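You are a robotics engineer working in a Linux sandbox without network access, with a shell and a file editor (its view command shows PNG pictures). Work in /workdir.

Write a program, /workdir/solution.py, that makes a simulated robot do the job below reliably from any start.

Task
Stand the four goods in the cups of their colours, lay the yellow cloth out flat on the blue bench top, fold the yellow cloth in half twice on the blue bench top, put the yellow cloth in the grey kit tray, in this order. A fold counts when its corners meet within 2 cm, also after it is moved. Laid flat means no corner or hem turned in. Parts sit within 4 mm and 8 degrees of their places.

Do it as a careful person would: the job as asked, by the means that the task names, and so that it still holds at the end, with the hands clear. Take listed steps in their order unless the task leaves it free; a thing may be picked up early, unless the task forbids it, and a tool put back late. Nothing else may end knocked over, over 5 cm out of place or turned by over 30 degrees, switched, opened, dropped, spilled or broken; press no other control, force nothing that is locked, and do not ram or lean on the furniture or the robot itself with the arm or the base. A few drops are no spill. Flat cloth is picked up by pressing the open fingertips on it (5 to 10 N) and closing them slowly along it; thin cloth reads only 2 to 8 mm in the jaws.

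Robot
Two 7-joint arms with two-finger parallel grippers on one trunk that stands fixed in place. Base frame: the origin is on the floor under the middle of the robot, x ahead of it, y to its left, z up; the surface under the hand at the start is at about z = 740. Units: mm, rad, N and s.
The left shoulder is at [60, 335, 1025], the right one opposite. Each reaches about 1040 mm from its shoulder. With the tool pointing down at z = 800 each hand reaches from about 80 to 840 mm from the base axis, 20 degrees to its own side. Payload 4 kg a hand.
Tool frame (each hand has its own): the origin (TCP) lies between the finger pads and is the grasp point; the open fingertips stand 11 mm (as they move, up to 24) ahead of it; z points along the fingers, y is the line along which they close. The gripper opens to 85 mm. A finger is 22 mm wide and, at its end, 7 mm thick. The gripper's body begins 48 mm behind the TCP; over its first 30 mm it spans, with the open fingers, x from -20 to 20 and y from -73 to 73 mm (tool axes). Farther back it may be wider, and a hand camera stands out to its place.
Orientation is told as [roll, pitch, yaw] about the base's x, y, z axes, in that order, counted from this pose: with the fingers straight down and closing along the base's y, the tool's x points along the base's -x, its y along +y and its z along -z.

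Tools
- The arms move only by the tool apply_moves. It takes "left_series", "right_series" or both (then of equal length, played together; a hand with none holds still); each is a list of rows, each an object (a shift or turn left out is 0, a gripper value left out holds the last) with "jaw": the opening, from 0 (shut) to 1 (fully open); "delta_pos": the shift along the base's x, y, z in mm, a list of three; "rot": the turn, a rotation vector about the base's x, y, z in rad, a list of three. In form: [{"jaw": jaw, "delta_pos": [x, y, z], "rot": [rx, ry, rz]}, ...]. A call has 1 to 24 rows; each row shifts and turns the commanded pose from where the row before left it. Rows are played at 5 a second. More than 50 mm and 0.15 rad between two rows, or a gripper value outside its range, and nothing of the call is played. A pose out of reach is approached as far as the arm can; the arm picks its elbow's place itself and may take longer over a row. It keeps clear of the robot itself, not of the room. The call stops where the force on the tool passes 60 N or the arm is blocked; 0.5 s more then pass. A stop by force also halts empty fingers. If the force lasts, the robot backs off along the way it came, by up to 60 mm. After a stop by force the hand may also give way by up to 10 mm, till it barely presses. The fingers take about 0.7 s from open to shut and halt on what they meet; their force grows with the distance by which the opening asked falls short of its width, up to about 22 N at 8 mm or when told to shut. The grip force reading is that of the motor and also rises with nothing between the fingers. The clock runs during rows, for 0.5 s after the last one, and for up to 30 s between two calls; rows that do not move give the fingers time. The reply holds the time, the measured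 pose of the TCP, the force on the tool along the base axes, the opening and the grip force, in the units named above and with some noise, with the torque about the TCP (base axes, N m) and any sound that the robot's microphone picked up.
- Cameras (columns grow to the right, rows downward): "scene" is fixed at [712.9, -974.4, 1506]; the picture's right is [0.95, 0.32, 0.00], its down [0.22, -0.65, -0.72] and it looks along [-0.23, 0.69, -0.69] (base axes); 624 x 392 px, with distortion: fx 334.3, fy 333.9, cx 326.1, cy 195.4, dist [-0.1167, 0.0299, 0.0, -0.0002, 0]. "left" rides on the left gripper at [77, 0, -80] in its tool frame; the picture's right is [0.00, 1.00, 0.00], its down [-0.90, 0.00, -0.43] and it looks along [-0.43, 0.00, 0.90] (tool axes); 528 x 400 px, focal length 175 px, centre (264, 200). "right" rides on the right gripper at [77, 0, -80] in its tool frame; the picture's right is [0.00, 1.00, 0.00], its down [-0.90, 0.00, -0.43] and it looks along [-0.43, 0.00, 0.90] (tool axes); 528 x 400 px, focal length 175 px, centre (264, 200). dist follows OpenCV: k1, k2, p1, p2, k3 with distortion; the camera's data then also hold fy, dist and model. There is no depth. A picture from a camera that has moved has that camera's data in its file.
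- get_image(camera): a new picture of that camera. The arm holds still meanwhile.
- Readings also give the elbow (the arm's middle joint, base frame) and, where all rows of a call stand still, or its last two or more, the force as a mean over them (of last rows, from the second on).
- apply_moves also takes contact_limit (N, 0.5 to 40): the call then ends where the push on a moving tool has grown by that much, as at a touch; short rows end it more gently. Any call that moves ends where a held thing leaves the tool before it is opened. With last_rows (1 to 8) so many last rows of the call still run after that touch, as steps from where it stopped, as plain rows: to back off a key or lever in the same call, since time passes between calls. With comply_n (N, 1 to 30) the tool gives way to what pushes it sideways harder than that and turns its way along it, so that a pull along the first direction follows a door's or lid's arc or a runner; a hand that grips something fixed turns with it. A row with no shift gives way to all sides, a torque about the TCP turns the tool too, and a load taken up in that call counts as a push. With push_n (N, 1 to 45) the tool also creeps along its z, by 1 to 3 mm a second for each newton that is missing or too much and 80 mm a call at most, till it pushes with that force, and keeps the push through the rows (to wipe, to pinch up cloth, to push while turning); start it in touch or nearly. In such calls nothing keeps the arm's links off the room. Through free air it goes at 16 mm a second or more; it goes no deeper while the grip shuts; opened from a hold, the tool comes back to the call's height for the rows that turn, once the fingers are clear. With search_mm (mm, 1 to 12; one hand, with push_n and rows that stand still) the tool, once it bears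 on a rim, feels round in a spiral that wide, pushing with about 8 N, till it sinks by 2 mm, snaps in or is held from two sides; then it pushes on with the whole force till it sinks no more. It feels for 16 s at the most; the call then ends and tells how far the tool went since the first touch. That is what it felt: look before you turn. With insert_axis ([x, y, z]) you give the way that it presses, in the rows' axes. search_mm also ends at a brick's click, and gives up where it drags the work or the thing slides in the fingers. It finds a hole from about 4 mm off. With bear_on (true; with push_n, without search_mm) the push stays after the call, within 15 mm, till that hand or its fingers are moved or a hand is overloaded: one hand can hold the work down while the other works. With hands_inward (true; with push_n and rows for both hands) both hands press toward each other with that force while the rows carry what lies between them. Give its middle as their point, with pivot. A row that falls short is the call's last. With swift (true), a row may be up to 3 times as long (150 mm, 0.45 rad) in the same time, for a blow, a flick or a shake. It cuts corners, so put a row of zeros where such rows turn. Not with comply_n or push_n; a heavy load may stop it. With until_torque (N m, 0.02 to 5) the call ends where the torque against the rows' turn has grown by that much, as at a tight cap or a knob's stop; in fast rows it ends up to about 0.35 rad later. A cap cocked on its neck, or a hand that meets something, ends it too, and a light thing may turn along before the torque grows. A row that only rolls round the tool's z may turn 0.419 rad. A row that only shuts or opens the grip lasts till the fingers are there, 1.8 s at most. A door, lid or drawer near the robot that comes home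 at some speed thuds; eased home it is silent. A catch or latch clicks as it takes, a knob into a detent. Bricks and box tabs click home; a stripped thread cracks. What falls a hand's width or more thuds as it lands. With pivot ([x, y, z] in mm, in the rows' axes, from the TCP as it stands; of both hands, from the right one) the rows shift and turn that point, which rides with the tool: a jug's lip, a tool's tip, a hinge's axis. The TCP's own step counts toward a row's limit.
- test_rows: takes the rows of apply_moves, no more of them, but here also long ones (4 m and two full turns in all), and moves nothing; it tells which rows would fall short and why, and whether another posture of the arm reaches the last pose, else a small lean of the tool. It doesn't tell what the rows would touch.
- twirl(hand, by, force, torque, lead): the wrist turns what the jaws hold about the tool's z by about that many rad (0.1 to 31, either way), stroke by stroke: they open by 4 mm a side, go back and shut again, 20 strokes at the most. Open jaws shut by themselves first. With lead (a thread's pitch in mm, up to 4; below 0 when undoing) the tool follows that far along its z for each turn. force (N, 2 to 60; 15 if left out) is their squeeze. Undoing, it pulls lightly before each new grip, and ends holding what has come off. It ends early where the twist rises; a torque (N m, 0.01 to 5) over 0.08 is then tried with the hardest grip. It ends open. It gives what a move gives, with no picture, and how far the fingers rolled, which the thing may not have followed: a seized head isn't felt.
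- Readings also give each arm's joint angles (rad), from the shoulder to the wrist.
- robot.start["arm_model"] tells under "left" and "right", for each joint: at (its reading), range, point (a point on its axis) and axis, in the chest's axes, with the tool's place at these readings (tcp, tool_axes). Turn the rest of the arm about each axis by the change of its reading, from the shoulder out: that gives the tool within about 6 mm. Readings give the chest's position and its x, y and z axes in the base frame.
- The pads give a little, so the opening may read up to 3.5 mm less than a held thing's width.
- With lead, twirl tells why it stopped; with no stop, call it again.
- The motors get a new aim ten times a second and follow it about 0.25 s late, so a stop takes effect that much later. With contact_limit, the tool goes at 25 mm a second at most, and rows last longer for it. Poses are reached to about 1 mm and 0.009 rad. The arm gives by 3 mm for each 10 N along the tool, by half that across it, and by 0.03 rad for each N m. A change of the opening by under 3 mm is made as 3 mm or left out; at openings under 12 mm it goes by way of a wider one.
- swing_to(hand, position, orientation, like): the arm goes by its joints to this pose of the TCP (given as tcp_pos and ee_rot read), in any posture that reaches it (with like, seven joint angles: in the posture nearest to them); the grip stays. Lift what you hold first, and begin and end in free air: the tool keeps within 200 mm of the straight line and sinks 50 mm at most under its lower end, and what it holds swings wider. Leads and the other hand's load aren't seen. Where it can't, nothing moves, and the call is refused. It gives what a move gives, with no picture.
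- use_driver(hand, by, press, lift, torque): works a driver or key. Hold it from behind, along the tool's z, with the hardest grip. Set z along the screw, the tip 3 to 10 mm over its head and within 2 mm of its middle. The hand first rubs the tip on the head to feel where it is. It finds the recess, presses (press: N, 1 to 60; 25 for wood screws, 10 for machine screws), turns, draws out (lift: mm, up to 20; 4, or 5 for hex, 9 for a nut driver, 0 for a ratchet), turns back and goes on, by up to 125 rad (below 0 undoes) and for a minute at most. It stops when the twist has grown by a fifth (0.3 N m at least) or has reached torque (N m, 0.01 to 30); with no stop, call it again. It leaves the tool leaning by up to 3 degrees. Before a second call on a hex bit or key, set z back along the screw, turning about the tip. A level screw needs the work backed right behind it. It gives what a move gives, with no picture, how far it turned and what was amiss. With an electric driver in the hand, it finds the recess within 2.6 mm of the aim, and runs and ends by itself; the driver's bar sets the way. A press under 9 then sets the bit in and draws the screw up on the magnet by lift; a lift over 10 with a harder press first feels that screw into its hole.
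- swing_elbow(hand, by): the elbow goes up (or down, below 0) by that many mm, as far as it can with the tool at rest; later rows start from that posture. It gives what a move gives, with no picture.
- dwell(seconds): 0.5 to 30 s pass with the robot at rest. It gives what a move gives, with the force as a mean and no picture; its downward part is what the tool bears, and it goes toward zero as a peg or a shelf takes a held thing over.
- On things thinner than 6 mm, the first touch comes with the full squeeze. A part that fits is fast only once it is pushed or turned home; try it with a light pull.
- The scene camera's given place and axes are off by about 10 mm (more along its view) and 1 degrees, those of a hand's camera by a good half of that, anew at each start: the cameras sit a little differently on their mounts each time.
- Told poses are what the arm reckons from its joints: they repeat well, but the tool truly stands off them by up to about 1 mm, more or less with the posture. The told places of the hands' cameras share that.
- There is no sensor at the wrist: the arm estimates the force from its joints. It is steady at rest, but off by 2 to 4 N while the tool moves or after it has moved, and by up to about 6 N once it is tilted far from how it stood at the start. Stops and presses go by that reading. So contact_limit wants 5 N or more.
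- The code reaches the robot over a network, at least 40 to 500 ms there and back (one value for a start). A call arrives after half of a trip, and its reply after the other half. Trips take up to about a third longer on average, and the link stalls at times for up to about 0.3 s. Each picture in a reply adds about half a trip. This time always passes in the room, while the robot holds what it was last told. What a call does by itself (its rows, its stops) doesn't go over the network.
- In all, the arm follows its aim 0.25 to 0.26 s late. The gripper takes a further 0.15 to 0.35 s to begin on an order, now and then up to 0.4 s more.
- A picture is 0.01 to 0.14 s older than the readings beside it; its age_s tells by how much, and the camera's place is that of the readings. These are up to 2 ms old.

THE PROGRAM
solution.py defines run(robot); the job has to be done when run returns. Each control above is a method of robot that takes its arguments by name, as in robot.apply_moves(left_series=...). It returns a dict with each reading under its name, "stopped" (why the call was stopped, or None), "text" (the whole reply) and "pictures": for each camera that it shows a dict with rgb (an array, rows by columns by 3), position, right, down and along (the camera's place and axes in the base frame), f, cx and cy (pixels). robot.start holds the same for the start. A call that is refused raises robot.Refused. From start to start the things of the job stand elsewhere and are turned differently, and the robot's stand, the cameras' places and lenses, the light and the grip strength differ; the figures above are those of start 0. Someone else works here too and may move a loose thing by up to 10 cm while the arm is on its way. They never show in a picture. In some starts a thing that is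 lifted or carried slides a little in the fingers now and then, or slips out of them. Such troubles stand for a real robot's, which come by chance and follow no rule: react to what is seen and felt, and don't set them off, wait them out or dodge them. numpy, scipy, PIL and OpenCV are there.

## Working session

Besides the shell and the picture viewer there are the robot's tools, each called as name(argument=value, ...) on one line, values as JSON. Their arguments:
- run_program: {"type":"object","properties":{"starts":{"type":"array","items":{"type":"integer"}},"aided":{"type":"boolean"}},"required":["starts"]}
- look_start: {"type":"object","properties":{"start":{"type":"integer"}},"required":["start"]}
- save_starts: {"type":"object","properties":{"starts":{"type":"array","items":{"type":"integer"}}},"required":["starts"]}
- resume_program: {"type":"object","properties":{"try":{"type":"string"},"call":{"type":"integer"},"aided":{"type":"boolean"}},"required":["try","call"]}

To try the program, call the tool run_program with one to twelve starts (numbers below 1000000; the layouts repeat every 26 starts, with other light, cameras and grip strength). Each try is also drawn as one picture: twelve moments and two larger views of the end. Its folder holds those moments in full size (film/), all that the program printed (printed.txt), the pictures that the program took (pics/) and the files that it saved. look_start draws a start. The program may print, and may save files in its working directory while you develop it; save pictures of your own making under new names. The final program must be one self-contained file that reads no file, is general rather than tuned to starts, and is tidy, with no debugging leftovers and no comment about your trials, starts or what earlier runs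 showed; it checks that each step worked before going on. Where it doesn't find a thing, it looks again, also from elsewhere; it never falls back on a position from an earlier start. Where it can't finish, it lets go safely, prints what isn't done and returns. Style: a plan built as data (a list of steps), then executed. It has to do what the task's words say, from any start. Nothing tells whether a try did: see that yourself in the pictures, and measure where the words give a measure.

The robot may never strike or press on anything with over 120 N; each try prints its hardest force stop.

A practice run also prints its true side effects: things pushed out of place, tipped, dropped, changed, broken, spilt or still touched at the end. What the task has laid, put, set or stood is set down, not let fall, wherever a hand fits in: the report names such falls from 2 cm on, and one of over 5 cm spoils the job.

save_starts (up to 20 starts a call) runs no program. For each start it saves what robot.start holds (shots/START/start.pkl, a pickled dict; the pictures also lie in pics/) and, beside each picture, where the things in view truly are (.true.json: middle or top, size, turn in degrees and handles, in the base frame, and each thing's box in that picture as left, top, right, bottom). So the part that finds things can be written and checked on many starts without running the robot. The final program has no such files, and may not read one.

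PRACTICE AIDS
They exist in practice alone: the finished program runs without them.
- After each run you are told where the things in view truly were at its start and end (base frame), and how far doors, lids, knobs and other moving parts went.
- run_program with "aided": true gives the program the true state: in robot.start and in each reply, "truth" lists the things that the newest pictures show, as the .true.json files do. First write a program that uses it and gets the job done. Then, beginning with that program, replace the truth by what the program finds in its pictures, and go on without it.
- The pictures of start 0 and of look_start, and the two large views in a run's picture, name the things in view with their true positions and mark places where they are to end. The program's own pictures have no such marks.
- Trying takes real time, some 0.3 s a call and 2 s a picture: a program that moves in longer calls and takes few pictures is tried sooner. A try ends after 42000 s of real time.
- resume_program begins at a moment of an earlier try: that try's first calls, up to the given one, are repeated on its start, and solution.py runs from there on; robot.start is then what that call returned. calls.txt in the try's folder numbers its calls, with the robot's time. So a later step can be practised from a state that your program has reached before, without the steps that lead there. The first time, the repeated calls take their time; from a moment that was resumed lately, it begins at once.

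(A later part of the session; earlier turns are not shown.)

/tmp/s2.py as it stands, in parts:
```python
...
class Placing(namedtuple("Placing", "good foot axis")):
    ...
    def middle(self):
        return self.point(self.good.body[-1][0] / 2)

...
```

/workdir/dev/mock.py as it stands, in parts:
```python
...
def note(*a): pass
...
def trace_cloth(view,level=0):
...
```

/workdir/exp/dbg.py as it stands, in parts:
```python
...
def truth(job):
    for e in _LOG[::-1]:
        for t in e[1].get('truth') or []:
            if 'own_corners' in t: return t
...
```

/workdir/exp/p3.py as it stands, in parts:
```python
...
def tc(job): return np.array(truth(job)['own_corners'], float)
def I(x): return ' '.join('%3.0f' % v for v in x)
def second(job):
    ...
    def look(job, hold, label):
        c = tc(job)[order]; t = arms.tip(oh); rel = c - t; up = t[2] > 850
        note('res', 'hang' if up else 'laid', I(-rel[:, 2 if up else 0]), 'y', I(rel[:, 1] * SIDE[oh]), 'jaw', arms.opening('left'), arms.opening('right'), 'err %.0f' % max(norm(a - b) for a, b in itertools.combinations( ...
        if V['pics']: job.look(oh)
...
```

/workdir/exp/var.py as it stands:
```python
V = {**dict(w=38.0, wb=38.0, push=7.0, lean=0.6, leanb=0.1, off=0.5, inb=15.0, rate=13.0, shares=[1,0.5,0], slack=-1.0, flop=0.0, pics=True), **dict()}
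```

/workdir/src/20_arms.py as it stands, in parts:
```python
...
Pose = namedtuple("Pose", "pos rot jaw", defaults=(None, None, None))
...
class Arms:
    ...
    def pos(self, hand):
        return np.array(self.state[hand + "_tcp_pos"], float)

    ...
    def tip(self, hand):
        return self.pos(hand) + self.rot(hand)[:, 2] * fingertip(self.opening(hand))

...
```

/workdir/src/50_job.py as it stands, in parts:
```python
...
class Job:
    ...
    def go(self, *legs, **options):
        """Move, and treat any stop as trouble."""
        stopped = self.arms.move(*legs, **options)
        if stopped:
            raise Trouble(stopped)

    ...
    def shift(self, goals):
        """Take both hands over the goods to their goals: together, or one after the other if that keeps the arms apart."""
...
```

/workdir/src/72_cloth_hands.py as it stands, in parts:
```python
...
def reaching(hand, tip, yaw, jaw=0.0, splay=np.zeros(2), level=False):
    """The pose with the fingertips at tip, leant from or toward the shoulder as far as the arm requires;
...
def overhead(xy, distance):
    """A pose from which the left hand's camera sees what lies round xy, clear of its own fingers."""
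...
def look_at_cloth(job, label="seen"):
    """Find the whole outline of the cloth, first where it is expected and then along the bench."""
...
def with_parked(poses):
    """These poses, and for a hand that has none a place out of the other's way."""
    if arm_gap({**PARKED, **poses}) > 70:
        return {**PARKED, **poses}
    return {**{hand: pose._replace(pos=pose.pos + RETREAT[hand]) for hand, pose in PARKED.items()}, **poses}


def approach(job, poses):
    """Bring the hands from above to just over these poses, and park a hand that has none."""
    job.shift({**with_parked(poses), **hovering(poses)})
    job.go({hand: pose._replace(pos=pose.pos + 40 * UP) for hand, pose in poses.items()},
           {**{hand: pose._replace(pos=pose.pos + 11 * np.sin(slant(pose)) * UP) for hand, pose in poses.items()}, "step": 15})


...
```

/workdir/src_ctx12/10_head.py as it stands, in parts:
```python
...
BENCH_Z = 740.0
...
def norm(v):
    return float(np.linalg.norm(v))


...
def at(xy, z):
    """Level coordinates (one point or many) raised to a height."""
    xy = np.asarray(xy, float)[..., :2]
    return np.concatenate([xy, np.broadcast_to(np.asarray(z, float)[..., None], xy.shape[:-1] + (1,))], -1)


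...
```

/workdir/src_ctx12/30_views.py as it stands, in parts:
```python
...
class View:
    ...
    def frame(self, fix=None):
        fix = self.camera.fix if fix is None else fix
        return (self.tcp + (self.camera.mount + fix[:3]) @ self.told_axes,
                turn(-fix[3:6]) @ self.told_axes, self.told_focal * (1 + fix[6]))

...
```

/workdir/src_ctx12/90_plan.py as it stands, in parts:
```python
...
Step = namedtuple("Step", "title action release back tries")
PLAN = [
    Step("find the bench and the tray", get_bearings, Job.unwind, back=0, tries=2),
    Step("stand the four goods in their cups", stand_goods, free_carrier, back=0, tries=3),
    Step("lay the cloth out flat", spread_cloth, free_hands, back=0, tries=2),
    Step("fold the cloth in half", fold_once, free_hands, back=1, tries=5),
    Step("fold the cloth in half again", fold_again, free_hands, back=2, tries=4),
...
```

```bash
cd /workdir; cat src/10_head.py src/20_arms.py src/50_job.py
```

```text
"""Stand four goods in their cups, spread a cloth, fold it twice and lay it in the tray.

Lengths are in mm and angles in rad, in the robot's base frame unless said otherwise.
The job is the list PLAN at the end of this file; run() works through it.
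"""
import contextlib
import itertools
from collections import namedtuple
from functools import cached_property

import cv2
import numpy as np
from scipy.ndimage import gaussian_filter1d, map_coordinates, minimum_filter1d
from scipy.optimize import least_squares
from scipy.spatial.transform import Rotation

HANDS = ("left", "right")
SIDE = {"left": 1.0, "right": -1.0}
UP = np.array([0.0, 0.0, 1.0])
BENCH_Z = 740.0


class Trouble(Exception):
    """A step cannot go on as planned."""


def note(*words):
    """Tell how the job is going."""
    print(*words)


def norm(v):
    return float(np.linalg.norm(v))


def unit(v):
    v = np.asarray(v, float)
    return v / max(norm(v), 1e-9)


def wrap(angle):
    return (angle + np.pi) % (2 * np.pi) - np.pi


def heading(v):
    return float(np.arctan2(v[1], v[0]))


def along(angle):
    return np.array([np.cos(angle), np.sin(angle)])


def across(v):
    """A level vector turned a quarter turn to the left."""
    return np.array([-v[1], v[0]])


def at(xy, z):
    """Level coordinates (one point or many) raised to a height."""
    xy = np.asarray(xy, float)[..., :2]
    return np.concatenate([xy, np.broadcast_to(np.asarray(z, float)[..., None], xy.shape[:-1] + (1,))], -1)


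def turn(rotvec):
    return Rotation.from_rotvec(rotvec).as_matrix()
# ---------------------------------------------------------------- arms

FINGERS_DOWN = np.diag([-1.0, 1.0, -1.0])
JAW_MAX = 85.0
UPPER_ARM, FOREARM, WRIST_TO_TCP = 421.0, 314.0, 309.5
SHOULDER = {hand: np.array([60.0, 335.0 * SIDE[hand], 1025.0]) for hand in HANDS}

Pose = namedtuple("Pose", "pos rot jaw", defaults=(None, None, None))
Posture = namedtuple("Posture", "elbow wrist span bend roll")


def fingertip(opening):
    """How far the fingertips stand ahead of the TCP; they swing forward as they shut."""
    return np.sqrt(57.5 ** 2 - (opening / 2 - 5.5) ** 2) - 33.0


def tool(yaw, pitch=0.0, lean=(0.0, 0.0)):
    """Tool axes: pitched about the closing line, turned by yaw, then leant so that the fingers
    point toward the level vector lean, by its length."""
    return turn([lean[1], -lean[0], 0.0]) @ turn(UP * yaw) @ turn([0.0, pitch, 0.0]) @ FINGERS_DOWN


def yaw_of(rot):
    return heading(rot[:, 1]) - np.pi / 2


def posture(hand, pos, rot):
    """Roughly how the arm stands at a pose, with the elbow up."""
    wrist = pos - WRIST_TO_TCP * rot[:, 2] - SHOULDER[hand]
    span = min(norm(wrist), UPPER_ARM + FOREARM - 1.0)
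    out = unit(wrist)
    ahead = (span ** 2 + UPPER_ARM ** 2 - FOREARM ** 2) / (2 * span)
    elbow = ahead * out + np.sqrt(max(UPPER_ARM ** 2 - ahead ** 2, 0.0)) * unit(UP - out * out[2])
    forearm = unit(span * out - elbow)
    hinge = unit(np.cross(forearm, rot[:, 2]))
    roll = np.arctan2(-SIDE[hand] * hinge @ rot[:, 0], -hinge @ rot[:, 1])
    bend = np.arccos(np.clip(forearm @ rot[:, 2], -1, 1))
    return Posture(SHOULDER[hand] + elbow, SHOULDER[hand] + wrist, norm(wrist), float(bend), float(roll))


def ease(hand, pos, rot):
    """How far a pose lies inside the arm's comfortable range, in mm (below 0: outside it)."""
    _, _, span, bend, roll = posture(hand, pos, rot)
    return min(722.0 - span, span - 275.0, 200 * (1.92 - bend), 200 * (bend - 0.3), 200 * (2.95 - abs(roll)))


def roll_room(hand, poses):
    """Like ease, for the wrist's roll on the way through several poses."""
    return 200 * (2.95 - np.abs(np.unwrap([posture(hand, pose.pos, pose.rot).roll for pose in poses])).max())


def arm_gap(poses):
    """Roughly the least distance between the two arms."""
    balls = []
    for hand, pose in poses.items():
        elbow, wrist = posture(hand, pose.pos, pose.rot)[:2]
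        middles = np.r_[np.linspace(pose.pos - 60 * pose.rot[:, 2], wrist, 7), np.linspace(wrist, elbow, 8),
                        pose.pos + np.array([[75.0, 0, -87], [62, 0, -150]]) @ pose.rot.T]
        balls.append((middles, np.r_[60, 60, 60, 62, 66, 70, 70, [60] * 8, 36, 45]))
    (a, radii_a), (b, radii_b) = balls
    return float((np.linalg.norm(a[:, None] - b, axis=2) - radii_a[:, None] - radii_b).min())


def drawn_in(hand, pose):
    """The pose moved level toward the shoulder as far as the arm's length requires."""
    wrist = pose.pos - WRIST_TO_TCP * pose.rot[:, 2] - SHOULDER[hand]
    excess = norm(wrist[:2]) - np.sqrt(max(728.0 ** 2 - wrist[2] ** 2, 0.0))
    return pose._replace(pos=pose.pos - max(excess, 0.0) * unit(at(wrist, 0.0)))


class Chain:
    """One arm's joints. It follows a path with the least joint motion, so its elbow wanders."""

    def __init__(self, model, chest):
        self.at, self.ranges, self.points, self.axes, self.tcp = (np.array(model[key], float)
                                                                  for key in ("at", "range", "point", "axis", "tcp"))
        self.chest = np.array(chest, float)

    def frames(self, joints):
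        """A point on each joint's axis, these axes, and the TCP."""
        rot, shift, points, axes = np.eye(3), self.chest, [], []
        for point, axis, own in zip(self.points, self.axes, turn(self.axes * (joints - self.at)[:, None])):
            points.append(rot @ point + shift)
            axes.append(rot @ axis)
            rot = rot @ own
            shift = points[-1] - rot @ point
        return np.array(points), np.array(axes), rot @ self.tcp + shift

    def after(self, joints, row):
        """The joints after a row."""
        for _ in range(3):
            points, axes, tcp = self.frames(joints)
            jacobian = np.c_[np.cross(axes, tcp - points) / 1000, axes]
            twist = np.r_[np.divide(row["delta_pos"], 1000), row["rot"]] / 3
            joints = joints + jacobian @ np.linalg.solve(jacobian.T @ jacobian + 1e-5 * np.eye(6), twist)
        return joints

    def strays(self, joints, wall):
        """Whether the elbow should be brought back to its highest place: near the side wall or a joint's end,
        or when it has swung far, the hand is in free air and the upper arm would not then stand upright."""
        points, _, tcp = self.frames(joints)
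        elbow, out = points[3] - points[1], unit(points[5] - points[1])
        aside = elbow - (elbow @ out) * out
        top = unit(UP - out * out[2])
        highest, swivel = elbow - aside + norm(aside) * top, np.arccos(np.clip(unit(aside) @ top, -1, 1))
        if points[3][1] > wall - 85 and elbow[1] > highest[1] + 20:
            return True
        if np.abs(self.ranges - joints[:, None]).min() < 0.1 and swivel > 0.15:
            return True
        return swivel > 0.35 and norm(aside) > 90 and tcp[2] > BENCH_Z + 85 and highest[:2] @ unit(out[:2]) > 110


class Arms:
    """Moves the hands along straight legs between absolute poses and keeps the latest readings."""

    def __init__(self, robot):
        self.robot = robot
        self.state = robot.start
        self.chains = {hand: Chain(self.state["arm_model"][hand], self.state["chest position"]) for hand in HANDS}
        self.side_wall, self.cramped = np.inf, set()

    def pos(self, hand):
        return np.array(self.state[hand + "_tcp_pos"], float)

    def rot(self, hand):
        return Rotation.from_euler("xyz", self.state[hand + "_ee_rot"]).as_matrix() @ FINGERS_DOWN

    def opening(self, hand):
        return float(self.state[hand + "_gripper_width"])

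    def tip(self, hand):
        return self.pos(hand) + self.rot(hand)[:, 2] * fingertip(self.opening(hand))

    def force(self, hand):
        return np.array(self.state.get(hand + "_mean force", self.state[hand + "_contact_force"]), float)

    def call(self, control, **arguments):
        try:
            self.state = getattr(self.robot, control)(**arguments)
        except self.robot.Refused as refusal:
            raise Trouble(f"{control} was refused: {refusal}") from refusal
        return self.state

    @staticmethod
    def _turns(hand, start, goal, joint):
        """Split a change of orientation into a roll about the tool's axis, taken the way round that
        the last joint allows from its present angle, and a tilt."""
        tilt = np.cross(start.rot[:, 2], goal.rot[:, 2])
        tilt = unit(tilt) * np.arctan2(norm(tilt), start.rot[:, 2] @ goal.rot[:, 2])
        rest = start.rot.T @ turn(-tilt) @ goal.rot
        roll = np.arctan2(rest[1, 0], rest[0, 0])
        if abs(roll) > 0.7:
            change = posture(hand, goal.pos, goal.rot).roll - joint
            roll += 2 * np.pi * np.round((SIDE[hand] * change - roll) / (2 * np.pi))
        return roll, tilt

    def trace(self, legs):
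        """The poses, row by row, of legs given as dicts: hand -> Pose, 'step' (mm a row), 'rows' (at least)."""
        hands = [hand for hand in HANDS if any(hand in leg for leg in legs)]
        path = {hand: [Pose(self.pos(hand), self.rot(hand))] for hand in hands}
        joints = {hand: self.state[hand + "_joint angles"][6] for hand in hands}
        for leg in legs:
            count, changes = leg.get("rows", 1), {}
            for hand in hands:
                start, goal = path[hand][-1], leg.get(hand, Pose())
                goal = Pose(start.pos if goal.pos is None else np.asarray(goal.pos, float),
                            start.rot if goal.rot is None else goal.rot, goal.jaw)
                roll, tilt = self._turns(hand, start, goal, joints[hand])
                joints[hand] += SIDE[hand] * roll
                changes[hand] = start, goal, roll, tilt
                count = max(count, int(np.ceil(norm(goal.pos - start.pos) / leg.get("step", 48.0))),
                            int(np.ceil(np.hypot(roll, norm(tilt)) / 0.145)))
            for count in itertools.count(count):
                rows = {hand: [drawn_in(hand, Pose(start.pos + share * (goal.pos - start.pos),
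                                                   turn(share * tilt) @ start.rot @ turn(UP * share * roll), goal.jaw))
                               for share in np.arange(1, count + 1) / count]
                        for hand, (start, goal, roll, tilt) in changes.items()}
                if all(norm(a.pos - b.pos) < 49.5 for h in hands for a, b in zip(path[h][-1:] + rows[h], rows[h])):
                    break
            for hand in hands:
                path[hand] += rows[hand]
        return path

    def _steady_rows(self, hand, rows, least):
        """How many of the rows, and at least so many, can be played before the elbow strays."""
        joints = np.array(self.state[hand + "_joint angles"], float)
        for count, row in enumerate(rows):
            if count >= least and self.chains[hand].strays(joints, self.side_wall):
                return count
            joints = self.chains[hand].after(joints, row)
        return len(rows)

    def move(self, *legs, **options):
        """Play the legs, and raise the elbows on the way where they stray. Returns why the robot stopped
        or fell short, or None."""
        series = {}
        for hand, poses in self.trace(legs).items():
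            rows = series[hand] = []
            for before, after in zip(poses, poses[1:]):
                rows.append({"delta_pos": (after.pos - before.pos).tolist(),
                             "rot": Rotation.from_matrix(after.rot @ before.rot.T).as_rotvec().tolist()})
                if after.jaw is not None:
                    rows[-1]["jaw"] = float(np.clip(after.jaw / JAW_MAX, 0.0, 1.0))
        least = dict.fromkeys(series, 24 if options else 1)
        while total := len(next(iter(series.values()))):
            size = int(np.ceil(total / np.ceil(total / 24)))
            steady = {hand: self._steady_rows(hand, rows[:size], least[hand]) for hand, rows in series.items()}
            count = min(steady.values())
            reply = self.call("apply_moves", **{hand + "_series": rows[:count] for hand, rows in series.items()}, **options)
            short = [key for key in reply if "out of reach" in key]
            self.cramped |= {hand for hand in series if any(hand in key for key in short) or reply[hand + "_joint angles"][5] < 0
                             or "blocked" in (reply["stopped"] or "")}
            if reply["stopped"] or short:
                return reply["stopped"] or short[0]
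            for hand in series:
                if steady[hand] < min(size, count + 3):
                    if self.call("swing_elbow", hand=hand, by=200.0)["stopped"]:
                        return self.state["stopped"]
                    least[hand] = 2 if norm(np.subtract(self.state[hand + "_elbow"], reply[hand + "_elbow"])) > 10 else 8
                series[hand] = series[hand][count:]
        return None
# ---------------------------------------------------------------- what the robot knows, and looking around

def hand_boxes(opening):
    """The hand as boxes in tool axes: their middles and half sizes."""
    tip, half = fingertip(opening), opening / 2
    spans = [((-20, 20), (-max(half + 31, 58), max(half + 31, 58)), (-78, -48)),    # body
             ((-42, 42), (-62, 62), (-105, -78)),
             ((-62, 46), (-46, 46), (-330, -105)),                                # wrist
             ((35, 108), (-16, 16), (-112, -62)),                                 # camera
             ((35, 95), (-48, 48), (-180, -120))]
    for s in (-1, 1):
        spans += [((-11, 11), sorted((s * half, s * (half + 9))), (tip - 22, tip)),
                  ((-13, 13), sorted((s * half, s * (half + 17))), (tip - 42, tip - 22)),
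                  ((-20, 20), sorted((s * half, s * (half + 31))), (-48, tip - 42))]
    spans = np.array(spans, float)
    return spans.mean(2), (spans[..., 1] - spans[..., 0]) / 2


def hand_corners(pose):
    middles, halves = hand_boxes(pose.jaw)
    signs = np.array(list(itertools.product((-1, 1), repeat=3)))
    return pose.pos + (middles[:, None] + halves[:, None] * signs).reshape(-1, 3) @ pose.rot.T


def hand_gap(pose, points, boxes=slice(None)):
    """The least distance from the hand to any of the points."""
    if not len(points):
        return 99.0
    middles, halves = hand_boxes(pose.jaw)
    over = np.abs(((points - pose.pos) @ pose.rot)[:, None] - middles[boxes]) - halves[boxes]
    return float((np.linalg.norm(np.maximum(over, 0), axis=2) + np.minimum(over.max(2), 0)).min())


TRAVEL_Z = BENCH_Z + 135  # fingertips at this height pass over every good


def above(pose, z=TRAVEL_Z):
    """The pose raised until the lowest part of the hand is at z."""
    return pose._replace(pos=pose.pos + UP * (z - hand_corners(pose)[:, 2].min()))


class Job:
    """The robot together with all that it has found out."""

    def __init__(self, robot):
        self.robot, self.arms = robot, Arms(robot)
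        self.cameras, self.views = {}, []
        for hand in HANDS:
            picture = robot.start["pictures"][hand]
            self.cameras[hand] = Camera(picture, self.arms.pos(hand))
            self.cameras[hand].balance(picture)
            self.views.append(View(hand, self.cameras[hand], picture, self.arms.pos(hand)))
        self.bench = self.tray = None
        self.goods, self.load = {}, None
        self.seated, self.lost, self.upset = set(), set(), set()    # colours of goods
        self.heap = np.zeros((0, 3))
        self.cloth = self.crease = None      # the cloth's outline, and the side of it that is its last fold
        self.cloth_place = np.array([500.0, 200.0])
        self.overhang = False                # whether held cloth may hang beyond the bench's edge
        self.missed_folds = 0

    def look(self, hand):
        picture = self.robot.get_image(camera=hand)["pictures"][hand]
        self.views = self.views[-15:] + [View(hand, self.cameras[hand], picture, self.arms.pos(hand))]
        return self.views[-1]

    def pose(self, hand):
        return Pose(self.arms.pos(hand), self.arms.rot(hand), self.arms.opening(hand))

    def go(self, *legs, **options):
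        """Move, and treat any stop as trouble."""
        stopped = self.arms.move(*legs, **options)
        if stopped:
            raise Trouble(stopped)

    def rise(self, hand):
        """A leg straight up to where the hand passes over all goods, if it is not there yet."""
        here = self.pose(hand)
        return {hand: Pose(at(here.pos, max(here.pos[2], above(here).pos[2])))}

    def travel(self, hand, goal):
        """Legs that take the empty hand over everything to a pose above the goods."""
        start = self.rise(hand)[hand].pos
        path = self.arms.trace([{hand: Pose(start)}, {hand: goal}])[hand]
        lowest = min(hand_corners(pose._replace(jaw=goal.jaw))[:, 2].min() for pose in path if pose.pos[2] > start[2] - 1 or pose.jaw is not None)
        extra = UP * max(0.0, TRAVEL_Z - 5 - lowest)
        return [{hand: Pose(start + extra)}, {hand: goal._replace(pos=goal.pos + extra)}, {hand: goal}]

    def shift(self, goals):
        """Take both hands over the goods to their goals: together, or one after the other if that keeps the arms apart."""
        def gap(legs):
            path = self.arms.trace(legs)
            return min(15.0, *(arm_gap(dict(zip(HANDS, poses))) for poses in zip(path["left"][1:], path["right"][1:])))

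        rise = {**self.rise("left"), **self.rise("right")}
        orders = [[goals]] + [[{hand: goals[hand]} for hand in order] for order in itertools.permutations(HANDS)]
        self.go(*max(([rise] + legs for legs in orders), key=gap), {})

    def unwind(self):
        """Lift each empty hand whose arm has fallen short of a pose, been blocked or bent its wrist the wrong way,
        and swing that arm back to how it stood at first."""
        start = self.robot.start
        for hand in sorted(self.arms.cramped):
            self.arms.move({hand: Pose(at(self.arms.pos(hand), max(self.arms.pos(hand)[2], TRAVEL_Z + 80)))})
            if self.arms.pos(hand)[2] > TRAVEL_Z + 60:
                with contextlib.suppress(Trouble):
                    self.arms.call("swing_to", hand=hand, position=list(start[hand + "_tcp_pos"]),
                                   orientation=list(start[hand + "_ee_rot"]), like=list(start[hand + "_joint angles"]))
        self.arms.cramped.clear()

    def look_from(self, hand, pose):
        self.go(*self.travel(hand, pose), {})
        return self.look(hand)

    def wall_gap(self, pose):
        """The least distance from the hand to the walls behind and left of the bench."""
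        return float(self.bench.margins(hand_corners(pose))[:, [1, 3]].min())

    def obstacles(self, without=None):
        """Points on the tray and on the goods."""
        ahead, left = (np.linspace(-half, half, int(half / 4)) for half in TRAY_HALF)
        rim = [self.tray.point(u, v) for u in ahead for v in left[[0, -1]]]
        rim += [self.tray.point(u, v) for u in (ahead[0], CUP_ROW - 35, ahead[-1]) for v in left]
        cups = [self.tray.cup(colour) + (radius + 2) * circle(16) for colour, (_, radius) in CUPS.items()]
        goods = [placing.cloud() for colour, placing in self.goods.items() if colour != without]
        return np.concatenate([at(rim, TRAY_RIM_Z), at(np.concatenate(cups), CUP_RIM_Z)] + goods)

    def resting(self, hand):
        """A pose high up at the hand's own side, out of the other hand's way."""
        y = min(self.bench.left - 190, 340.0) if hand == "left" else -400.0
        return Pose(np.array([400.0, y, 1080.0]), tool(SIDE[hand] * 1.2), JAW_MAX)


def viewpoint(hand, xy, z, yaw, pitch=0.0):
    """A pose from which the hand's camera has xy well in view, drawn in until the arm reaches it."""
    rot = tool(yaw, pitch)
    pos = at(xy, z) + at(along(yaw), 0.0) * (77 - (z + 80 - BENCH_Z) * np.tan(0.36 - pitch))
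    for _ in range(60):
        if ease(hand, pos, rot) > 0:
            break
        outward = unit(at(pos - SHOULDER[hand], 0.0))
        pos = pos + 10 * outward * (1 if norm((pos - SHOULDER[hand])[:2]) < 450 else -1)
    return Pose(pos, rot, JAW_MAX)


def facing(hand, xy, twist):
    """The yaw that points away from the hand's shoulder toward xy, twisted the way that its wrist turns."""
    return heading(xy - SHOULDER[hand][:2]) + SIDE[hand] * twist


def bench_tour(job, height=1020.0):
    """Pictures from above that together cover the bench."""
    bench = job.bench
    for hand, y in (("right", bench.right + 250), ("right", bench.right + 500), ("left", bench.left - 280)):
        for x in (bench.near + 180, bench.far - 150):
            xy = np.array([x, y])
            other = HANDS[hand == "left"]
            job.go({hand: Pose(at(job.arms.pos(hand), max(job.arms.pos(hand)[2], TRAVEL_Z + 40)))},
                   {hand: viewpoint(hand, xy, height, facing(hand, xy, 0.5)), other: job.resting(other)}, {})
            yield job.look(hand)


def trace_heap(views, bench):
    """Points that are yellow in every picture that shows them."""
    grid = np.stack(np.meshgrid(np.arange(bench.near, bench.far, 12.0), np.arange(bench.right, bench.left, 12.0),
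                                BENCH_Z + np.array([8.0, 30, 50, 70])), -1).reshape(-1, 3)
    yellow, bare = np.zeros(len(grid)), np.zeros(len(grid))
    for view in views:
        pixels = view.project(grid)
        yellow += view.inside(pixels) * sample(view.mask("yellow"), pixels)
        bare += view.inside(pixels) * sample(view.mask("blue"), pixels)
    return grid[(yellow > 1.5) & (bare < 0.5)]


def get_bearings(job):
    """Look at the cups and the bench's edges from several poses, and calibrate both cameras on them."""
    job.bench = rough_bench(job.views)
    job.arms.side_wall = job.bench.left
    found = next(filter(None, map(spot_cups, itertools.chain(job.views[-1:], bench_tour(job)))), None)
    if not found:
        raise Trouble("the tray's cups were not found")
    job.tray = found[0]
    for _ in range(3):
        cups = job.tray.point(CUP_ROW, 0)
        end = np.array([(job.bench.near + job.bench.far) / 2 - 60, job.bench.left - 230])
        views = []
        for z, twist, pitch in ((1000, 0.25, 0.0), (880, 0.25, 0.25), (880, 1.6, 0.1), (880, 3.1, 0.1)):
            left = Pose(at([np.clip(end[0], 420, 600), min(end[1], 330)], z + 15), tool(twist + 0.4 * (twist < 3), 0.0), JAW_MAX)
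            job.go({"right": viewpoint("right", cups, z, facing("right", cups, twist), pitch), "left": left}, {})
            views += [job.look(hand) for hand in HANDS]
        job.bench, job.tray, agreement = calibrate(views, job.cameras)
        if agreement > 0.85:
            job.arms.side_wall = job.bench.left
            job.heap = trace_heap(views, job.bench)
            if len(job.heap):
                job.cloth_place = job.heap[:, :2].mean(0)
            return
    raise Trouble("the cameras could not be calibrated")
```

```bash
cd /workdir; cat exp/p1.py; cat dev/vp1.sh dev/rs.sh; cat exp/state.py | cut -c1-300; cat dev/hook.py; cat dev/build.sh
```

```text
# pinch diagnostics on the once-folded strip
_EXTRA = dict(cloth_place=np.array([450.0, 0.0]), missed_folds=0, crease=np.array([0.15, -0.99]), load=None, upset=set(), overhang=False)
def tc(job): return np.array(truth(job)['own_corners'], float)
def layers(job, hold):
    c = tc(job); fwd = -across(along(hold.heading)); side = (c[:, :2] - hold.middle) @ fwd
    return sorted(range(4), key=lambda k: (side[k] < 0, c[k, 2] * (1 if side[k] < 0 else -1))), fwd
def I(x): return ' '.join('%3.0f' % v for v in x)
def experiment(job):
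    look_at_cloth(job); arms = job.arms
    VAR.update(w2=V['w'], allow2=V.get('allow', 0.0))
    _, hold, lay = plan_second_fold(job)
    order, fwd = layers(job, hold); c0 = tc(job)[order]; oh = min(HANDS, key=lambda h: norm(c0[:, :2].mean(0) - hold.grips[h].xy))
    def tell(label):
        c = tc(job)[order]; s = c[:, :2] @ fwd; s0 = c0[:, :2] @ fwd
        note('res', label, 'jaw', arms.opening(oh), arms.opening(HANDS[oh == 'left']), 'drawn out/in %.0f %.0f' % (s0[0] - s0[3] - s[0] + s[3], s0[1] - s0[2] - s[1] + s[2]), 'top', truth(job)['top_z'], 'call', len(_LOG))
        if V['pics']: job.look(oh)
    note('res pre', I(np.abs((c0[:, :2] - hold.grips[oh].xy) @ fwd)))
    approach(job, hold.open_poses(5))
    for stage in V['stages']:
        if stage[0] == 'up':
            job.go({h: Pose(arms.pos(h) + stage[2] * UP) for h in HANDS}, {}, {**{h: Pose(jaw=stage[1]) for h in HANDS}, 'rows': 3})
        else:
            w, push = stage; w0 = arms.opening(oh); rows = max(int(np.ceil(abs(w0 - w) / V["rate"] * (1 + (w > w0 + 5)))), 1)
            arms.move(*({h: Pose(None, None, max(w0 + (w - w0) * min((k + 1) / rows, 1), V['stop'] * (h == oh))) for h in HANDS} for k in range(rows + 2)), push_n=push)
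        tell(stage)
    hold = Hold({hand: grip._replace(xy=job.arms.tip(hand)[:2]) for hand, grip in hold.grips.items()}); hold.slack = -1.0
    def look(job, hold, label):
        c = tc(job)[order]; t = arms.tip(oh); rel = c - t; up = t[2] > 850
        note('res', 'hang' if up else 'laid', I(-rel[:, 2 if up else 0]), 'y', I(rel[:, 1] * SIDE[oh]), 'jaw', arms.opening('left'), arms.opening('right'), 'err %.0f' % max(norm(a - b) for a, b in itertools.combinations(c, 2)), 'call', len(_LOG))
        if V['pics']: job.look(oh)
        if up and not V['lay']: raise SystemExit
    globals()['debug_look'] = look; globals()['holding'] = lambda job: HANDS
    _poses = hold.poses
    hold.poses = lambda *a: {h: p._replace(jaw=None) for h, p in _poses(*a).items()}
    try: hang_and_lay(job, hold, lay)
    except SystemExit: return
PLAN[:] = [Step('exp', experiment, free_hands, 0, 1)]
#!/bin/bash
cd /workdir; echo "V = {**dict(w=58.0, rate=13.0, pics=True, lay=False, stop=0.0), **dict($1)}" > exp/var.py; dev/build.sh exp/dbg.py exp/state.py exp/var.py exp/p1.py
#!/bin/bash
cd /workdir; d=$(ls -d runs/* | tail -1); echo $d; grep -h "## res\|Could not\|Error\|error" $d/dbg.txt | cut -c8-
_STATES = [{'run': '055_start103', 'cams': {'left': {'mount': [-0.5169100000000001, -34.27867999999993, -104.20788000000016], 'fix': [2.0641877881391273, -1.8586469839505328, 10.065531955170616, 0.0018499454271694023, 0.0015475719443537046, 0.004288721067875315, 8.510887312819855e-05], 'gain': [0.88

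def _resume(self, robot):
    self.robot, self.arms, self.views = robot, Arms(robot), []
    if 'left_tcp_pos' not in robot.start: self.arms.call('dwell', seconds=0.5)
    def gap(s):
        return sum(norm(Camera(pics[h], self.arms.pos(h)).mount - s['cams'][h]['mount']) for h in pics)
    pics = {h: robot.get_image(camera=h)['pictures'][h] for h in HANDS} if len(_STATES) > 1 else {}
    s = min(_STATES, key=gap); note('state of', s['run'], [round(gap(s), 2) for s in _STATES])
    self.cameras = {}
    for h in HANDS:
        self.cameras[h] = Camera.__new__(Camera); vars(self.cameras[h]).update({k: np.array(x, np.float32 if k == 'gain' else float) for k, x in s['cams'][h].items()})
    self.bench, self.tray = Bench(*s['bench']), Tray(*s['tray'])
    self.goods, self.seated, self.lost, self.heap = {}, set(GOODS), set(), np.zeros((0, 3))
    set_tray(self, self.tray)
    for k, x in globals().get('_EXTRA', {}).items(): setattr(self, k, x)
Job.__init__ = _resume
# ======== dev only
import pickle as _pk, time as _tm, traceback as _tb
np.set_printoptions(precision=2, suppress=True, linewidth=220)
_f = open('dbg.txt', 'w'); _LOG = []
def _fmt(x):
    if isinstance(x, (float, np.floating)): return '%.2f' % x
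    if isinstance(x, (Tray, Bench)): return str(np.array(x))
    return str(x)
def debug(*a): print('   ', *map(_fmt, a), file=_f, flush=True)
def note(*a): print('##', *map(_fmt, a), file=_f, flush=True)
class _Rec:
    def __init__(s, r): s._r = r; s.start = r.start; s.Refused = r.Refused; _LOG.append(('start', r.start, {}))
    def __getattr__(s, n):
        def f(**k):
            t = _tm.time(); r = getattr(s._r, n)(**k); _LOG.append((n, r, k))
            o = {a: b for a, b in k.items() if 'series' not in a}
            if 'left_tcp_pos' in r:
                hs = [h for h in HANDS if h + '_series' in k or k.get('hand') == h]
                print(len(_LOG) - 1, 't%.1f' % r['t'], n if n != 'apply_moves' else 'mv%d' % len(k[hs[0] + '_series']), o or '',
                      *['%s%s w%.1f F%s e%d' % (h[0], np.round(r[h + '_tcp_pos']).astype(int).tolist(), r[h + '_gripper_width'], np.round(r[h + '_contact_force']).astype(int).tolist(), r[h + '_elbow'][1]) for h in hs],
                      r['stopped'] or '', *[f'{a}: {b}' for a, b in r.items() if 'reach' in a or 'sound' in a or 'heard' in a], file=_f, flush=True)
            else: print(len(_LOG) - 1, n, o, file=_f, flush=True)
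            if r.get('t', 0) > globals().get('_LIMIT', 1e9): raise RuntimeError('dev time limit')
            return r
        return f
_run = run
_JOBS = []; _init0 = Job.__init__
def _init1(self, robot): _JOBS.append(self); _init0(self, robot)
Job.__init__ = _init1
def run(robot):
    t = _tm.time()
    try: _run(_Rec(robot))
    except Exception: print(_tb.format_exc(), file=_f, flush=True); print('CRASH')
    finally:
        print('wall %.0f cpu %.0f' % (_tm.time() - t, _tm.process_time()), file=_f, flush=True)
        _pk.dump(_LOG, open('log.pkl', 'wb'))
        j = _JOBS[0]
        _pk.dump(dict(cams={h: vars(c) for h, c in j.cameras.items()}, bench=tuple(j.bench), tray=tuple(j.tray)), open('job.pkl', 'wb'))
#!/bin/bash
# usage: build.sh [extra files inserted before the hook]
cd /workdir; (for f in src/*.py "$@" dev/hook.py; do cat $f; echo; echo; done) > solution.py; python3 -m py_compile solution.py
```

```bash
cd /workdir; cat exp/p3.py; cat dev/vp3.sh; cat dev/zz.py; cat dev/mkstate.py; ls runs | tail -32 | tr '\n' ' '
```

```text
# fold 2 with the leaning hand's fingertip corners on the lower layer's strip
_EXTRA = dict(cloth_place=np.array([450.0, 0.0]), missed_folds=0, crease=np.array([0.15, -0.99]), load=None, upset=set(), overhang=False)
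def tc(job): return np.array(truth(job)['own_corners'], float)
def I(x): return ' '.join('%3.0f' % v for v in x)
def second(job):
    arms = job.arms; grips = []
    for way, inset, splay, w in ((-job.crease, V['off'] + 11 * np.cos(V['lean']), V['lean'], V['w']), (job.crease, V['inb'], V['leanb'], V['wb'])):
        point, inward = job.cloth.side_point(job.cloth.side_toward(way))
        grips.append(Grip(point + inset * inward, heading(inward), w, splay=splay))
    lift = plan_fold(job, grips, CLOTH / 2, 0.0, 0.0)
    if not lift: note('res no plan'); return
    _, hold, lay = lift
    c = tc(job); fwd = -across(along(hold.heading)); side = (c[:, :2] - hold.middle) @ fwd
    order = sorted(range(4), key=lambda k: (side[k] < 0, c[k, 2] * (1 if side[k] < 0 else -1)))
    c0 = c[order]; oh = min(HANDS, key=lambda h: norm(c0[:, :2].mean(0) - hold.grips[h].xy)); inward = -SIDE[oh] * along(hold.heading)
    approach(job, hold.open_poses(22)); job.go({**{h: Pose() for h in HANDS}, 'rows': 2}); view = job.look(oh)
    pts = view.on_level(view.outline(view.mask('yellow'))[0], BENCH_Z + 1.5) - hold.grips[oh].xy
    edge = np.median(pts[(np.abs(pts @ fwd) < 30) & (np.abs(pts @ inward + 11) < 12)] @ inward)
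    move = edge + V['off'] + 11 * np.cos(V['lean']) - 3 * np.tan(V['lean'])
    note('res pre', I(np.abs((c0[:, :2] - hold.grips[oh].xy) @ fwd)), 'y', I((c0[:, :2] - hold.grips[oh].xy) @ inward - edge), 'edge', edge, 'move', move, oh)
    hold = Hold({**hold.grips, oh: hold.grips[oh]._replace(xy=hold.grips[oh].xy + move * inward)})
    job.go({h: p._replace(pos=p.pos + 11 * np.sin(slant(p)) * UP) for h, p in hold.open_poses(5).items()})
    def tell(label):
        s = (tc(job)[order][:, :2] - c0[:, :2]) @ fwd
        note('res', label, 'jaw', arms.opening(oh), arms.opening(HANDS[oh == 'left']), 'drawn', I(s * [-1, -1, 1, 1]), 'tip', (arms.tip(oh)[:2] - hold.grips[oh].xy) @ inward, 'top', truth(job)['top_z'])
        if V['pics']: job.look(oh)
    last = 1.0
    for share in V['shares']:
        rows = max(int(np.ceil((last - share) * V['w'] / V['rate'])), 1)
        arms.move(*({h: Pose(None, None, g.opening * (last + (share - last) * min((k + 1) / rows, 1))) for h, g in hold.grips.items()} for k in range(rows + 2 + (share == 0))), push_n=V['push'])
        tell(share); last = share
    hold = Hold({hand: grip._replace(xy=job.arms.tip(hand)[:2]) for hand, grip in hold.grips.items()}); hold.slack = V['slack']
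    def look(job, hold, label):
        c = tc(job)[order]; t = arms.tip(oh); rel = c - t; up = t[2] > 850
        note('res', 'hang' if up else 'laid', I(-rel[:, 2 if up else 0]), 'y', I(rel[:, 1] * SIDE[oh]), 'jaw', arms.opening('left'), arms.opening('right'), 'err %.0f' % max(norm(a - b) for a, b in itertools.combinations(c, 2)), 'call', len(_LOG))
        if V['pics']: job.look(oh)
    globals()['debug_look'] = look
    hang_and_lay(job, hold, lay)
    open_hands(job, {hand: V['flop'] * lay.direction for hand in HANDS}, 30.0)
    job.go({hand: Pose(job.arms.pos(hand) + at(SIDE[hand] * 50 * along(lay.heading), 50.0)) for hand in HANDS})
    job.cloth_place, job.crease = lay.end - 55 * lay.direction, lay.direction
    job.shift(with_parked({'left': overhead(job.cloth_place, 200)})); job.look('left'); c = tc(job)[order]; rel = c - c[0]
    note('res free x', I(-rel[:, 0]), 'y', I(rel[:, 1] * SIDE[oh]), 'z', I(c[:, 2] - 740), 'err %.0f' % max(norm(a - b) for a, b in itertools.combinations(c, 2)), 'call', len(_LOG))
def experiment(job):
    look_at_cloth(job); second(job)
PLAN[:] = [Step('exp', experiment, free_hands, 0, 1)]
#!/bin/bash
cd /workdir; echo "V = {**dict(w=38.0, wb=38.0, push=7.0, lean=0.6, leanb=0.1, off=0.5, inb=15.0, rate=13.0, shares=[1,0.5,0], slack=-1.0, flop=0.0, pics=True), **dict($1)}" > exp/var.py; dev/build.sh exp/dbg.py exp/state.py exp/var.py exp/p3.py $2
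# zoom on the fingertips region of all hand pictures of the last (or given) run: zz.py cols scale [run] [x0 y0 x1 y1]
import sys,glob,pickle,os; sys.path.insert(0,'/workdir/dev'); from lib import *
cols,sc=int(sys.argv[1]),float(sys.argv[2]); run=sys.argv[3] if len(sys.argv)>3 and sys.argv[3]!='-' else os.path.basename(sorted(glob.glob('/workdir/runs/*'))[-1])
box=list(map(int,sys.argv[4:8])) if len(sys.argv)>7 else [164,170,364,340]; skip=int(sys.argv[8]) if len(sys.argv)>8 else 1
L=pickle.load(open(f'/workdir/runs/{run}/log.pkl','rb')); ims=[]
for i,e in enumerate(L):
    if e[0]=='get_image':
        p=e[1]['pictures'][e[2]['camera']]; im=np.ascontiguousarray(p['rgb'][box[1]:box[3],box[0]:box[2],::-1]); im=cv2.resize(im,None,fx=sc,fy=sc,interpolation=cv2.INTER_CUBIC)
        cv2.putText(im,f'#{i}',(4,14),0,0.5,(255,255,255),1); ims.append(im)
tile(ims[skip:],cols,sc=1)
# usage: mkstate.py RUN... -> exp/state.py (job state for resume_program; chosen by matching the wrist camera's lens)
import sys; sys.path.insert(0,'/workdir/dev'); from lib import *
S=[]
for run in sys.argv[1:]:
    L,cams,V,b,t=loadc(run)
    v=[v for v in V if v.hand=='right'][-1] if any(v.hand=='right' for v in V) else None
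    tr=[thing(v.truth,'kit tray') for v in V if thing(v.truth,'kit tray')]
    if tr: t=Tray(tr[-1]['centre'][0],tr[-1]['centre'][1],np.radians(tr[-1]['yaw']+90))
    S.append(dict(run=run,cams={h:{k:np.asarray(x).tolist() for k,x in vars(c).items()} for h,c in cams.items()},bench=list(map(float,b)),tray=list(map(float,t))))
open('/workdir/exp/state.py','w').write(f'_STATES = {S!r}\n'+'''
def _resume(self, robot):
    self.robot, self.arms, self.views = robot, Arms(robot), []
    if 'left_tcp_pos' not in robot.start: self.arms.call('dwell', seconds=0.5)
    def gap(s):
        return sum(norm(Camera(pics[h], self.arms.pos(h)).mount - s['cams'][h]['mount']) for h in pics)
    pics = {h: robot.get_image(camera=h)['pictures'][h] for h in HANDS} if len(_STATES) > 1 else {}
    s = min(_STATES, key=gap); note('state of', s['run'], [round(gap(s), 2) for s in _STATES])
    self.cameras = {}
    for h in HANDS:
        self.cameras[h] = Camera.__new__(Camera); vars(self.cameras[h]).update({k: np.array(x, np.float32 if k == 'gain' else float) for k, x in s['cams'][h].items()})
    self.bench, self.tray = Bench(*s['bench']), Tray(*s['tray'])
    self.goods, self.seated, self.lost, self.heap = {}, set(GOODS), set(), np.zeros((0, 3))
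    set_tray(self, self.tray)
    for k, x in globals().get('_EXTRA', {}).items(): setattr(self, k, x)
Job.__init__ = _resume
''')
052_start92 052_start93 052_start94 052_start95 052_start96 052_start97 052_start98 052_start99 053_start94 054_start94 055_start100 055_start101 055_start102 055_start103 055_start104 055_start105 055_start106 055_start107 055_start108 055_start109 055_start114 055_start116 056_start103 057_start103 058_start103 059_start103 060_start103 061_start103 062_start103 063_start103 064_start103 065_start103 
```

```bash
cd /workdir
cat > exp/t1.py <<'E'
# pat the protruding layers in
_pd = plan_drags
def plan_drags(job, span, width, length, margins, swings=(0.0,)): return _pd(job, span, width, length, (45,), swings)
def stack(job, label, order):
    c = tc(job)[order]; rel = c - c[0]
    note('res', label, 'x', I(c[:, 0]), 'y', I(c[:, 1]), 'z', I(c[:, 2] - 740), 'top', truth(job)['top_z'], 'err %.0f' % max(norm(a - b) for a, b in itertools.combinations(c, 2)), 'call', len(_LOG))
def pat(job):
    arms = job.arms
    c = tc(job); order = list(np.argsort(c[:, 2])); stack(job, 'before', order)
    o, _ = trace_cloth(job.look('left'), BENCH_Z + 5); note('res outline', o.sides, o.frame.round().tolist())
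    corner = c[:, :2].mean(0); side = np.sign(corner[1] - o.middle[1])
    y = (c[:, 1] * side).max() * side - side * V['pin']
    x0, x1 = c[:, 0].min(), c[:, 0].max()
    pose = reaching('left', at([x0 - 7 - 8, y], BENCH_Z + 5), np.pi / 2, 0.0)
    approach(job, {'left': pose}); job.go({'left': Pose(), 'rows': 3}, push_n=3.0)
    here = arms.pos('left'); note('res touch', arms.tip('left'))
    for share in V['pats']:
        job.go({'left': Pose(here + [8 + share * (x1 - x0), 0, 0]), 'step': 4}, {}, push_n=3.0)
        job.look('left'); stack(job, 'pat %.1f' % share, order)
    job.go({'left': Pose(arms.pos('left') + [-8, 0, 2]), 'step': 4}, {'left': Pose(arms.pos('left') + [-8, 0, 60])})
    job.shift(with_parked({'left': overhead(job.cloth_place, 200)})); job.look('left'); stack(job, 'after', order)
def experiment(job):
    look_at_cloth(job); second(job); pat(job)
PLAN[:] = [Step('exp', experiment, free_hands, 0, 1)]
E
dev/vp3.sh "w=76.0, wb=76.0, lean=0.0, off=14.0, leanb=0.33, inb=17.0, shares=[0], pics=False, pin=18.0, pats=[0.5, 1.0]" exp/t1.py; echo built
```

```text
built
```

resume_program(try="055_start103", call=192, aided=true)

```text
start 103: the program ran to its end; ended at 393 s after 6 calls; force stops 0; side effects: none; picture: runs/066_start103/film.png
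truly, at the start (base frame, mm): teal spray bottle middle [426.0, -55.0, 794.0], turned -140.0 degrees; orange keyboard brush middle [329.0, -99.0, 779.0], turned 132.0 degrees; red air blower middle [557.0, -50.0, 796.0], turned -161.0 degrees; purple swab tube middle [594.0, -117.0, 786.0], turned -71.0 degrees; yellow cloth middle [474.0, 126.0, 760.0], its own corners [[427.0, 109.0, 741.0], [503.0, 40.0, 741.0], [518.0, 88.0, 787.0], [533.0, 276.0, 743.0]], 26% lying open; blue bench top top [505.0, -5.0, 740.0], turned -90.0 degrees; grey kit tray top [379.0, -295.0, 744.0], turned -90.0 degrees; grey kit tray middle [415.0, -295.0, 755.0], turned -90.0 degrees
truly, at the end (base frame, mm): teal spray bottle middle [522.0, -216.0, 798.0], turned -163.0 degrees; orange keyboard brush middle [521.0, -267.0, 783.0], turned 98.0 degrees; red air blower middle [521.0, -321.0, 800.0], turned 171.0 degrees; purple swab tube middle [522.0, -377.0, 790.0], turned -133.0 degrees; yellow cloth middle [453.0, 8.0, 742.0], its own corners [[288.0, 58.0, 743.0], [594.0, 105.0, 747.0], [597.0, 104.0, 741.0], [287.0, 58.0, 741.0]], 51% lying open; blue bench top top [505.0, -5.0, 740.0], turned -90.0 degrees; grey kit tray top [379.0, -295.0, 744.0], turned -90.0 degrees; grey kit tray middle [415.0, -295.0, 755.0], turned -90.0 degrees
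  return _methods._mean(a, axis=axis, dtype=dtype,
  ret = ret.dtype.type(ret / rcount)
CRASH
```

```bash
cd /workdir; dev/rs.sh
```

```text
runs/066_start103
pre 154 157 156 155 y nan nan nan nan edge nan move nan left
ror: cannot convert float NaN to integer
```

```bash
cd /workdir; sed -i "s/(np.abs(pts @ inward + 11) < 12)/(np.abs(pts @ inward + V['off'] + 11) < 12)/" exp/p3.py; dev/vp3.sh "w=76.0, wb=76.0, lean=0.0, off=14.0, leanb=0.33, inb=17.0, shares=[0], pics=False, pin=18.0, pats=[0.5, 1.0]" exp/t1.py; echo built
```

```text
built
```

resume_program(try="055_start103", call=192, aided=true)

```text
start 103: the program ran to its end; ended at 439 s after 25 calls; force stops 0; side effects: none; picture: runs/067_start103/film.png
truly, at the start (base frame, mm): teal spray bottle middle [426.0, -55.0, 794.0], turned -140.0 degrees; orange keyboard brush middle [329.0, -99.0, 779.0], turned 132.0 degrees; red air blower middle [557.0, -50.0, 796.0], turned -161.0 degrees; purple swab tube middle [594.0, -117.0, 786.0], turned -71.0 degrees; yellow cloth middle [474.0, 126.0, 760.0], its own corners [[427.0, 109.0, 741.0], [503.0, 40.0, 741.0], [518.0, 88.0, 787.0], [533.0, 276.0, 743.0]], 26% lying open; blue bench top top [505.0, -5.0, 740.0], turned -90.0 degrees; grey kit tray top [379.0, -295.0, 744.0], turned -90.0 degrees; grey kit tray middle [415.0, -295.0, 755.0], turned -90.0 degrees
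truly, at the end (base frame, mm): teal spray bottle middle [522.0, -216.0, 798.0], turned -163.0 degrees; orange keyboard brush middle [521.0, -267.0, 783.0], turned 98.0 degrees; red air blower middle [521.0, -321.0, 800.0], turned 171.0 degrees; purple swab tube middle [522.0, -377.0, 790.0], turned -133.0 degrees; yellow cloth middle [345.0, 9.0, 745.0], its own corners [[281.0, 89.0, 743.0], [286.0, 90.0, 742.0], [271.0, 84.0, 741.0], [267.0, 81.0, 741.0]], 26% lying open; grey kit tray top [379.0, -295.0, 744.0], turned -90.0 degrees; grey kit tray middle [415.0, -295.0, 755.0], turned -90.0 degrees; red scrap tray middle [485.0, -770.0, 754.0], turned -90.0 degrees
```

```bash
cd /workdir; dev/rs.sh
```

```text
runs/067_start103
pre 154 157 156 155 y   2   4   3   3 edge -24.79 move 0.21 left
0 jaw 5.20 4.90 drawn  36  25  30  41 tip 2.36 top 772.00
hang 115 133 132  88 y  33  28  27  46 jaw 5.20 4.90 err 49 call 10
laid 109 126 129 116 y  38  31  29  35 jaw 5.20 4.90 err 22 call 11
free x  -0  17  20   7 y   0  -7  -9  -3 z   2   1   2   5 err 22 call 15
before x 269 286 266 279 y  84  91  82  88 z   1   2   2   5 top 763.00 err 22 call 15
outline [163.64 154.86 160.15 164.18] [[261.0, -72.0], [424.0, -74.0], [427.0, 81.0], [267.0, 92.0]]
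touch [250.83  73.15 744.48]
pat 0.5 x 277 286 274 285 y  84  90  82  89 z   2   1   1  11 top 763.00 err 16 call 21
pat 1.0 x 288 291 284 294 y  83  88  81  88 z   1   1   1  13 top 771.00 err 17 call 23
after x 271 286 267 281 y  84  90  81  89 z   1   2   1   3 top 761.00 err 21 call 26
```

```bash
cd /workdir; python3 dev/zz.py 3 1.3 - 84 60 444 360 2; echo ok
```

```text
ok
```

View /workdir/view/a.png

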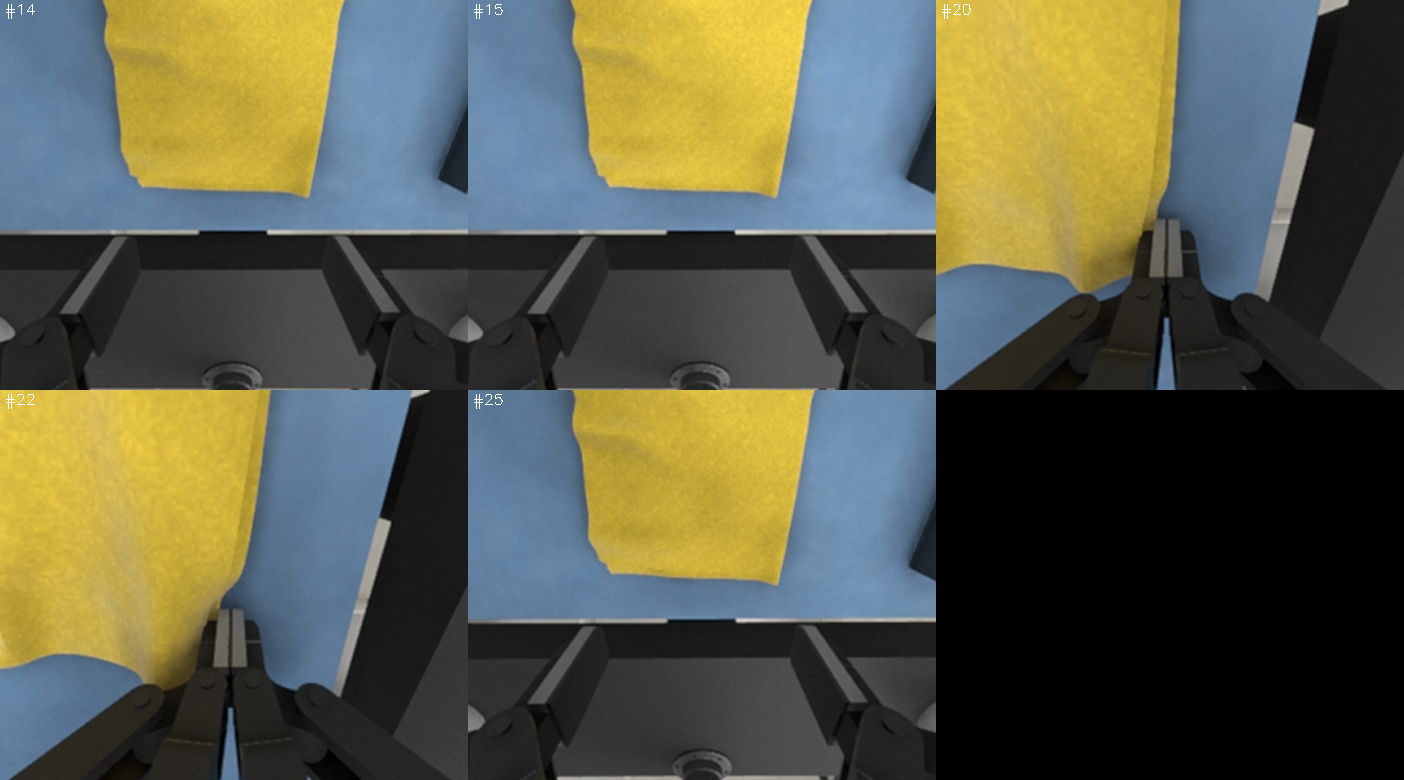

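```bash
cd /workdir
dev/vp3.sh "w=85.0, wb=85.0, lean=0.9, off=6.0, leanb=0.1, inb=17.0, shares=[0.3, 0], pics=True"; echo built
```

```text
built
```

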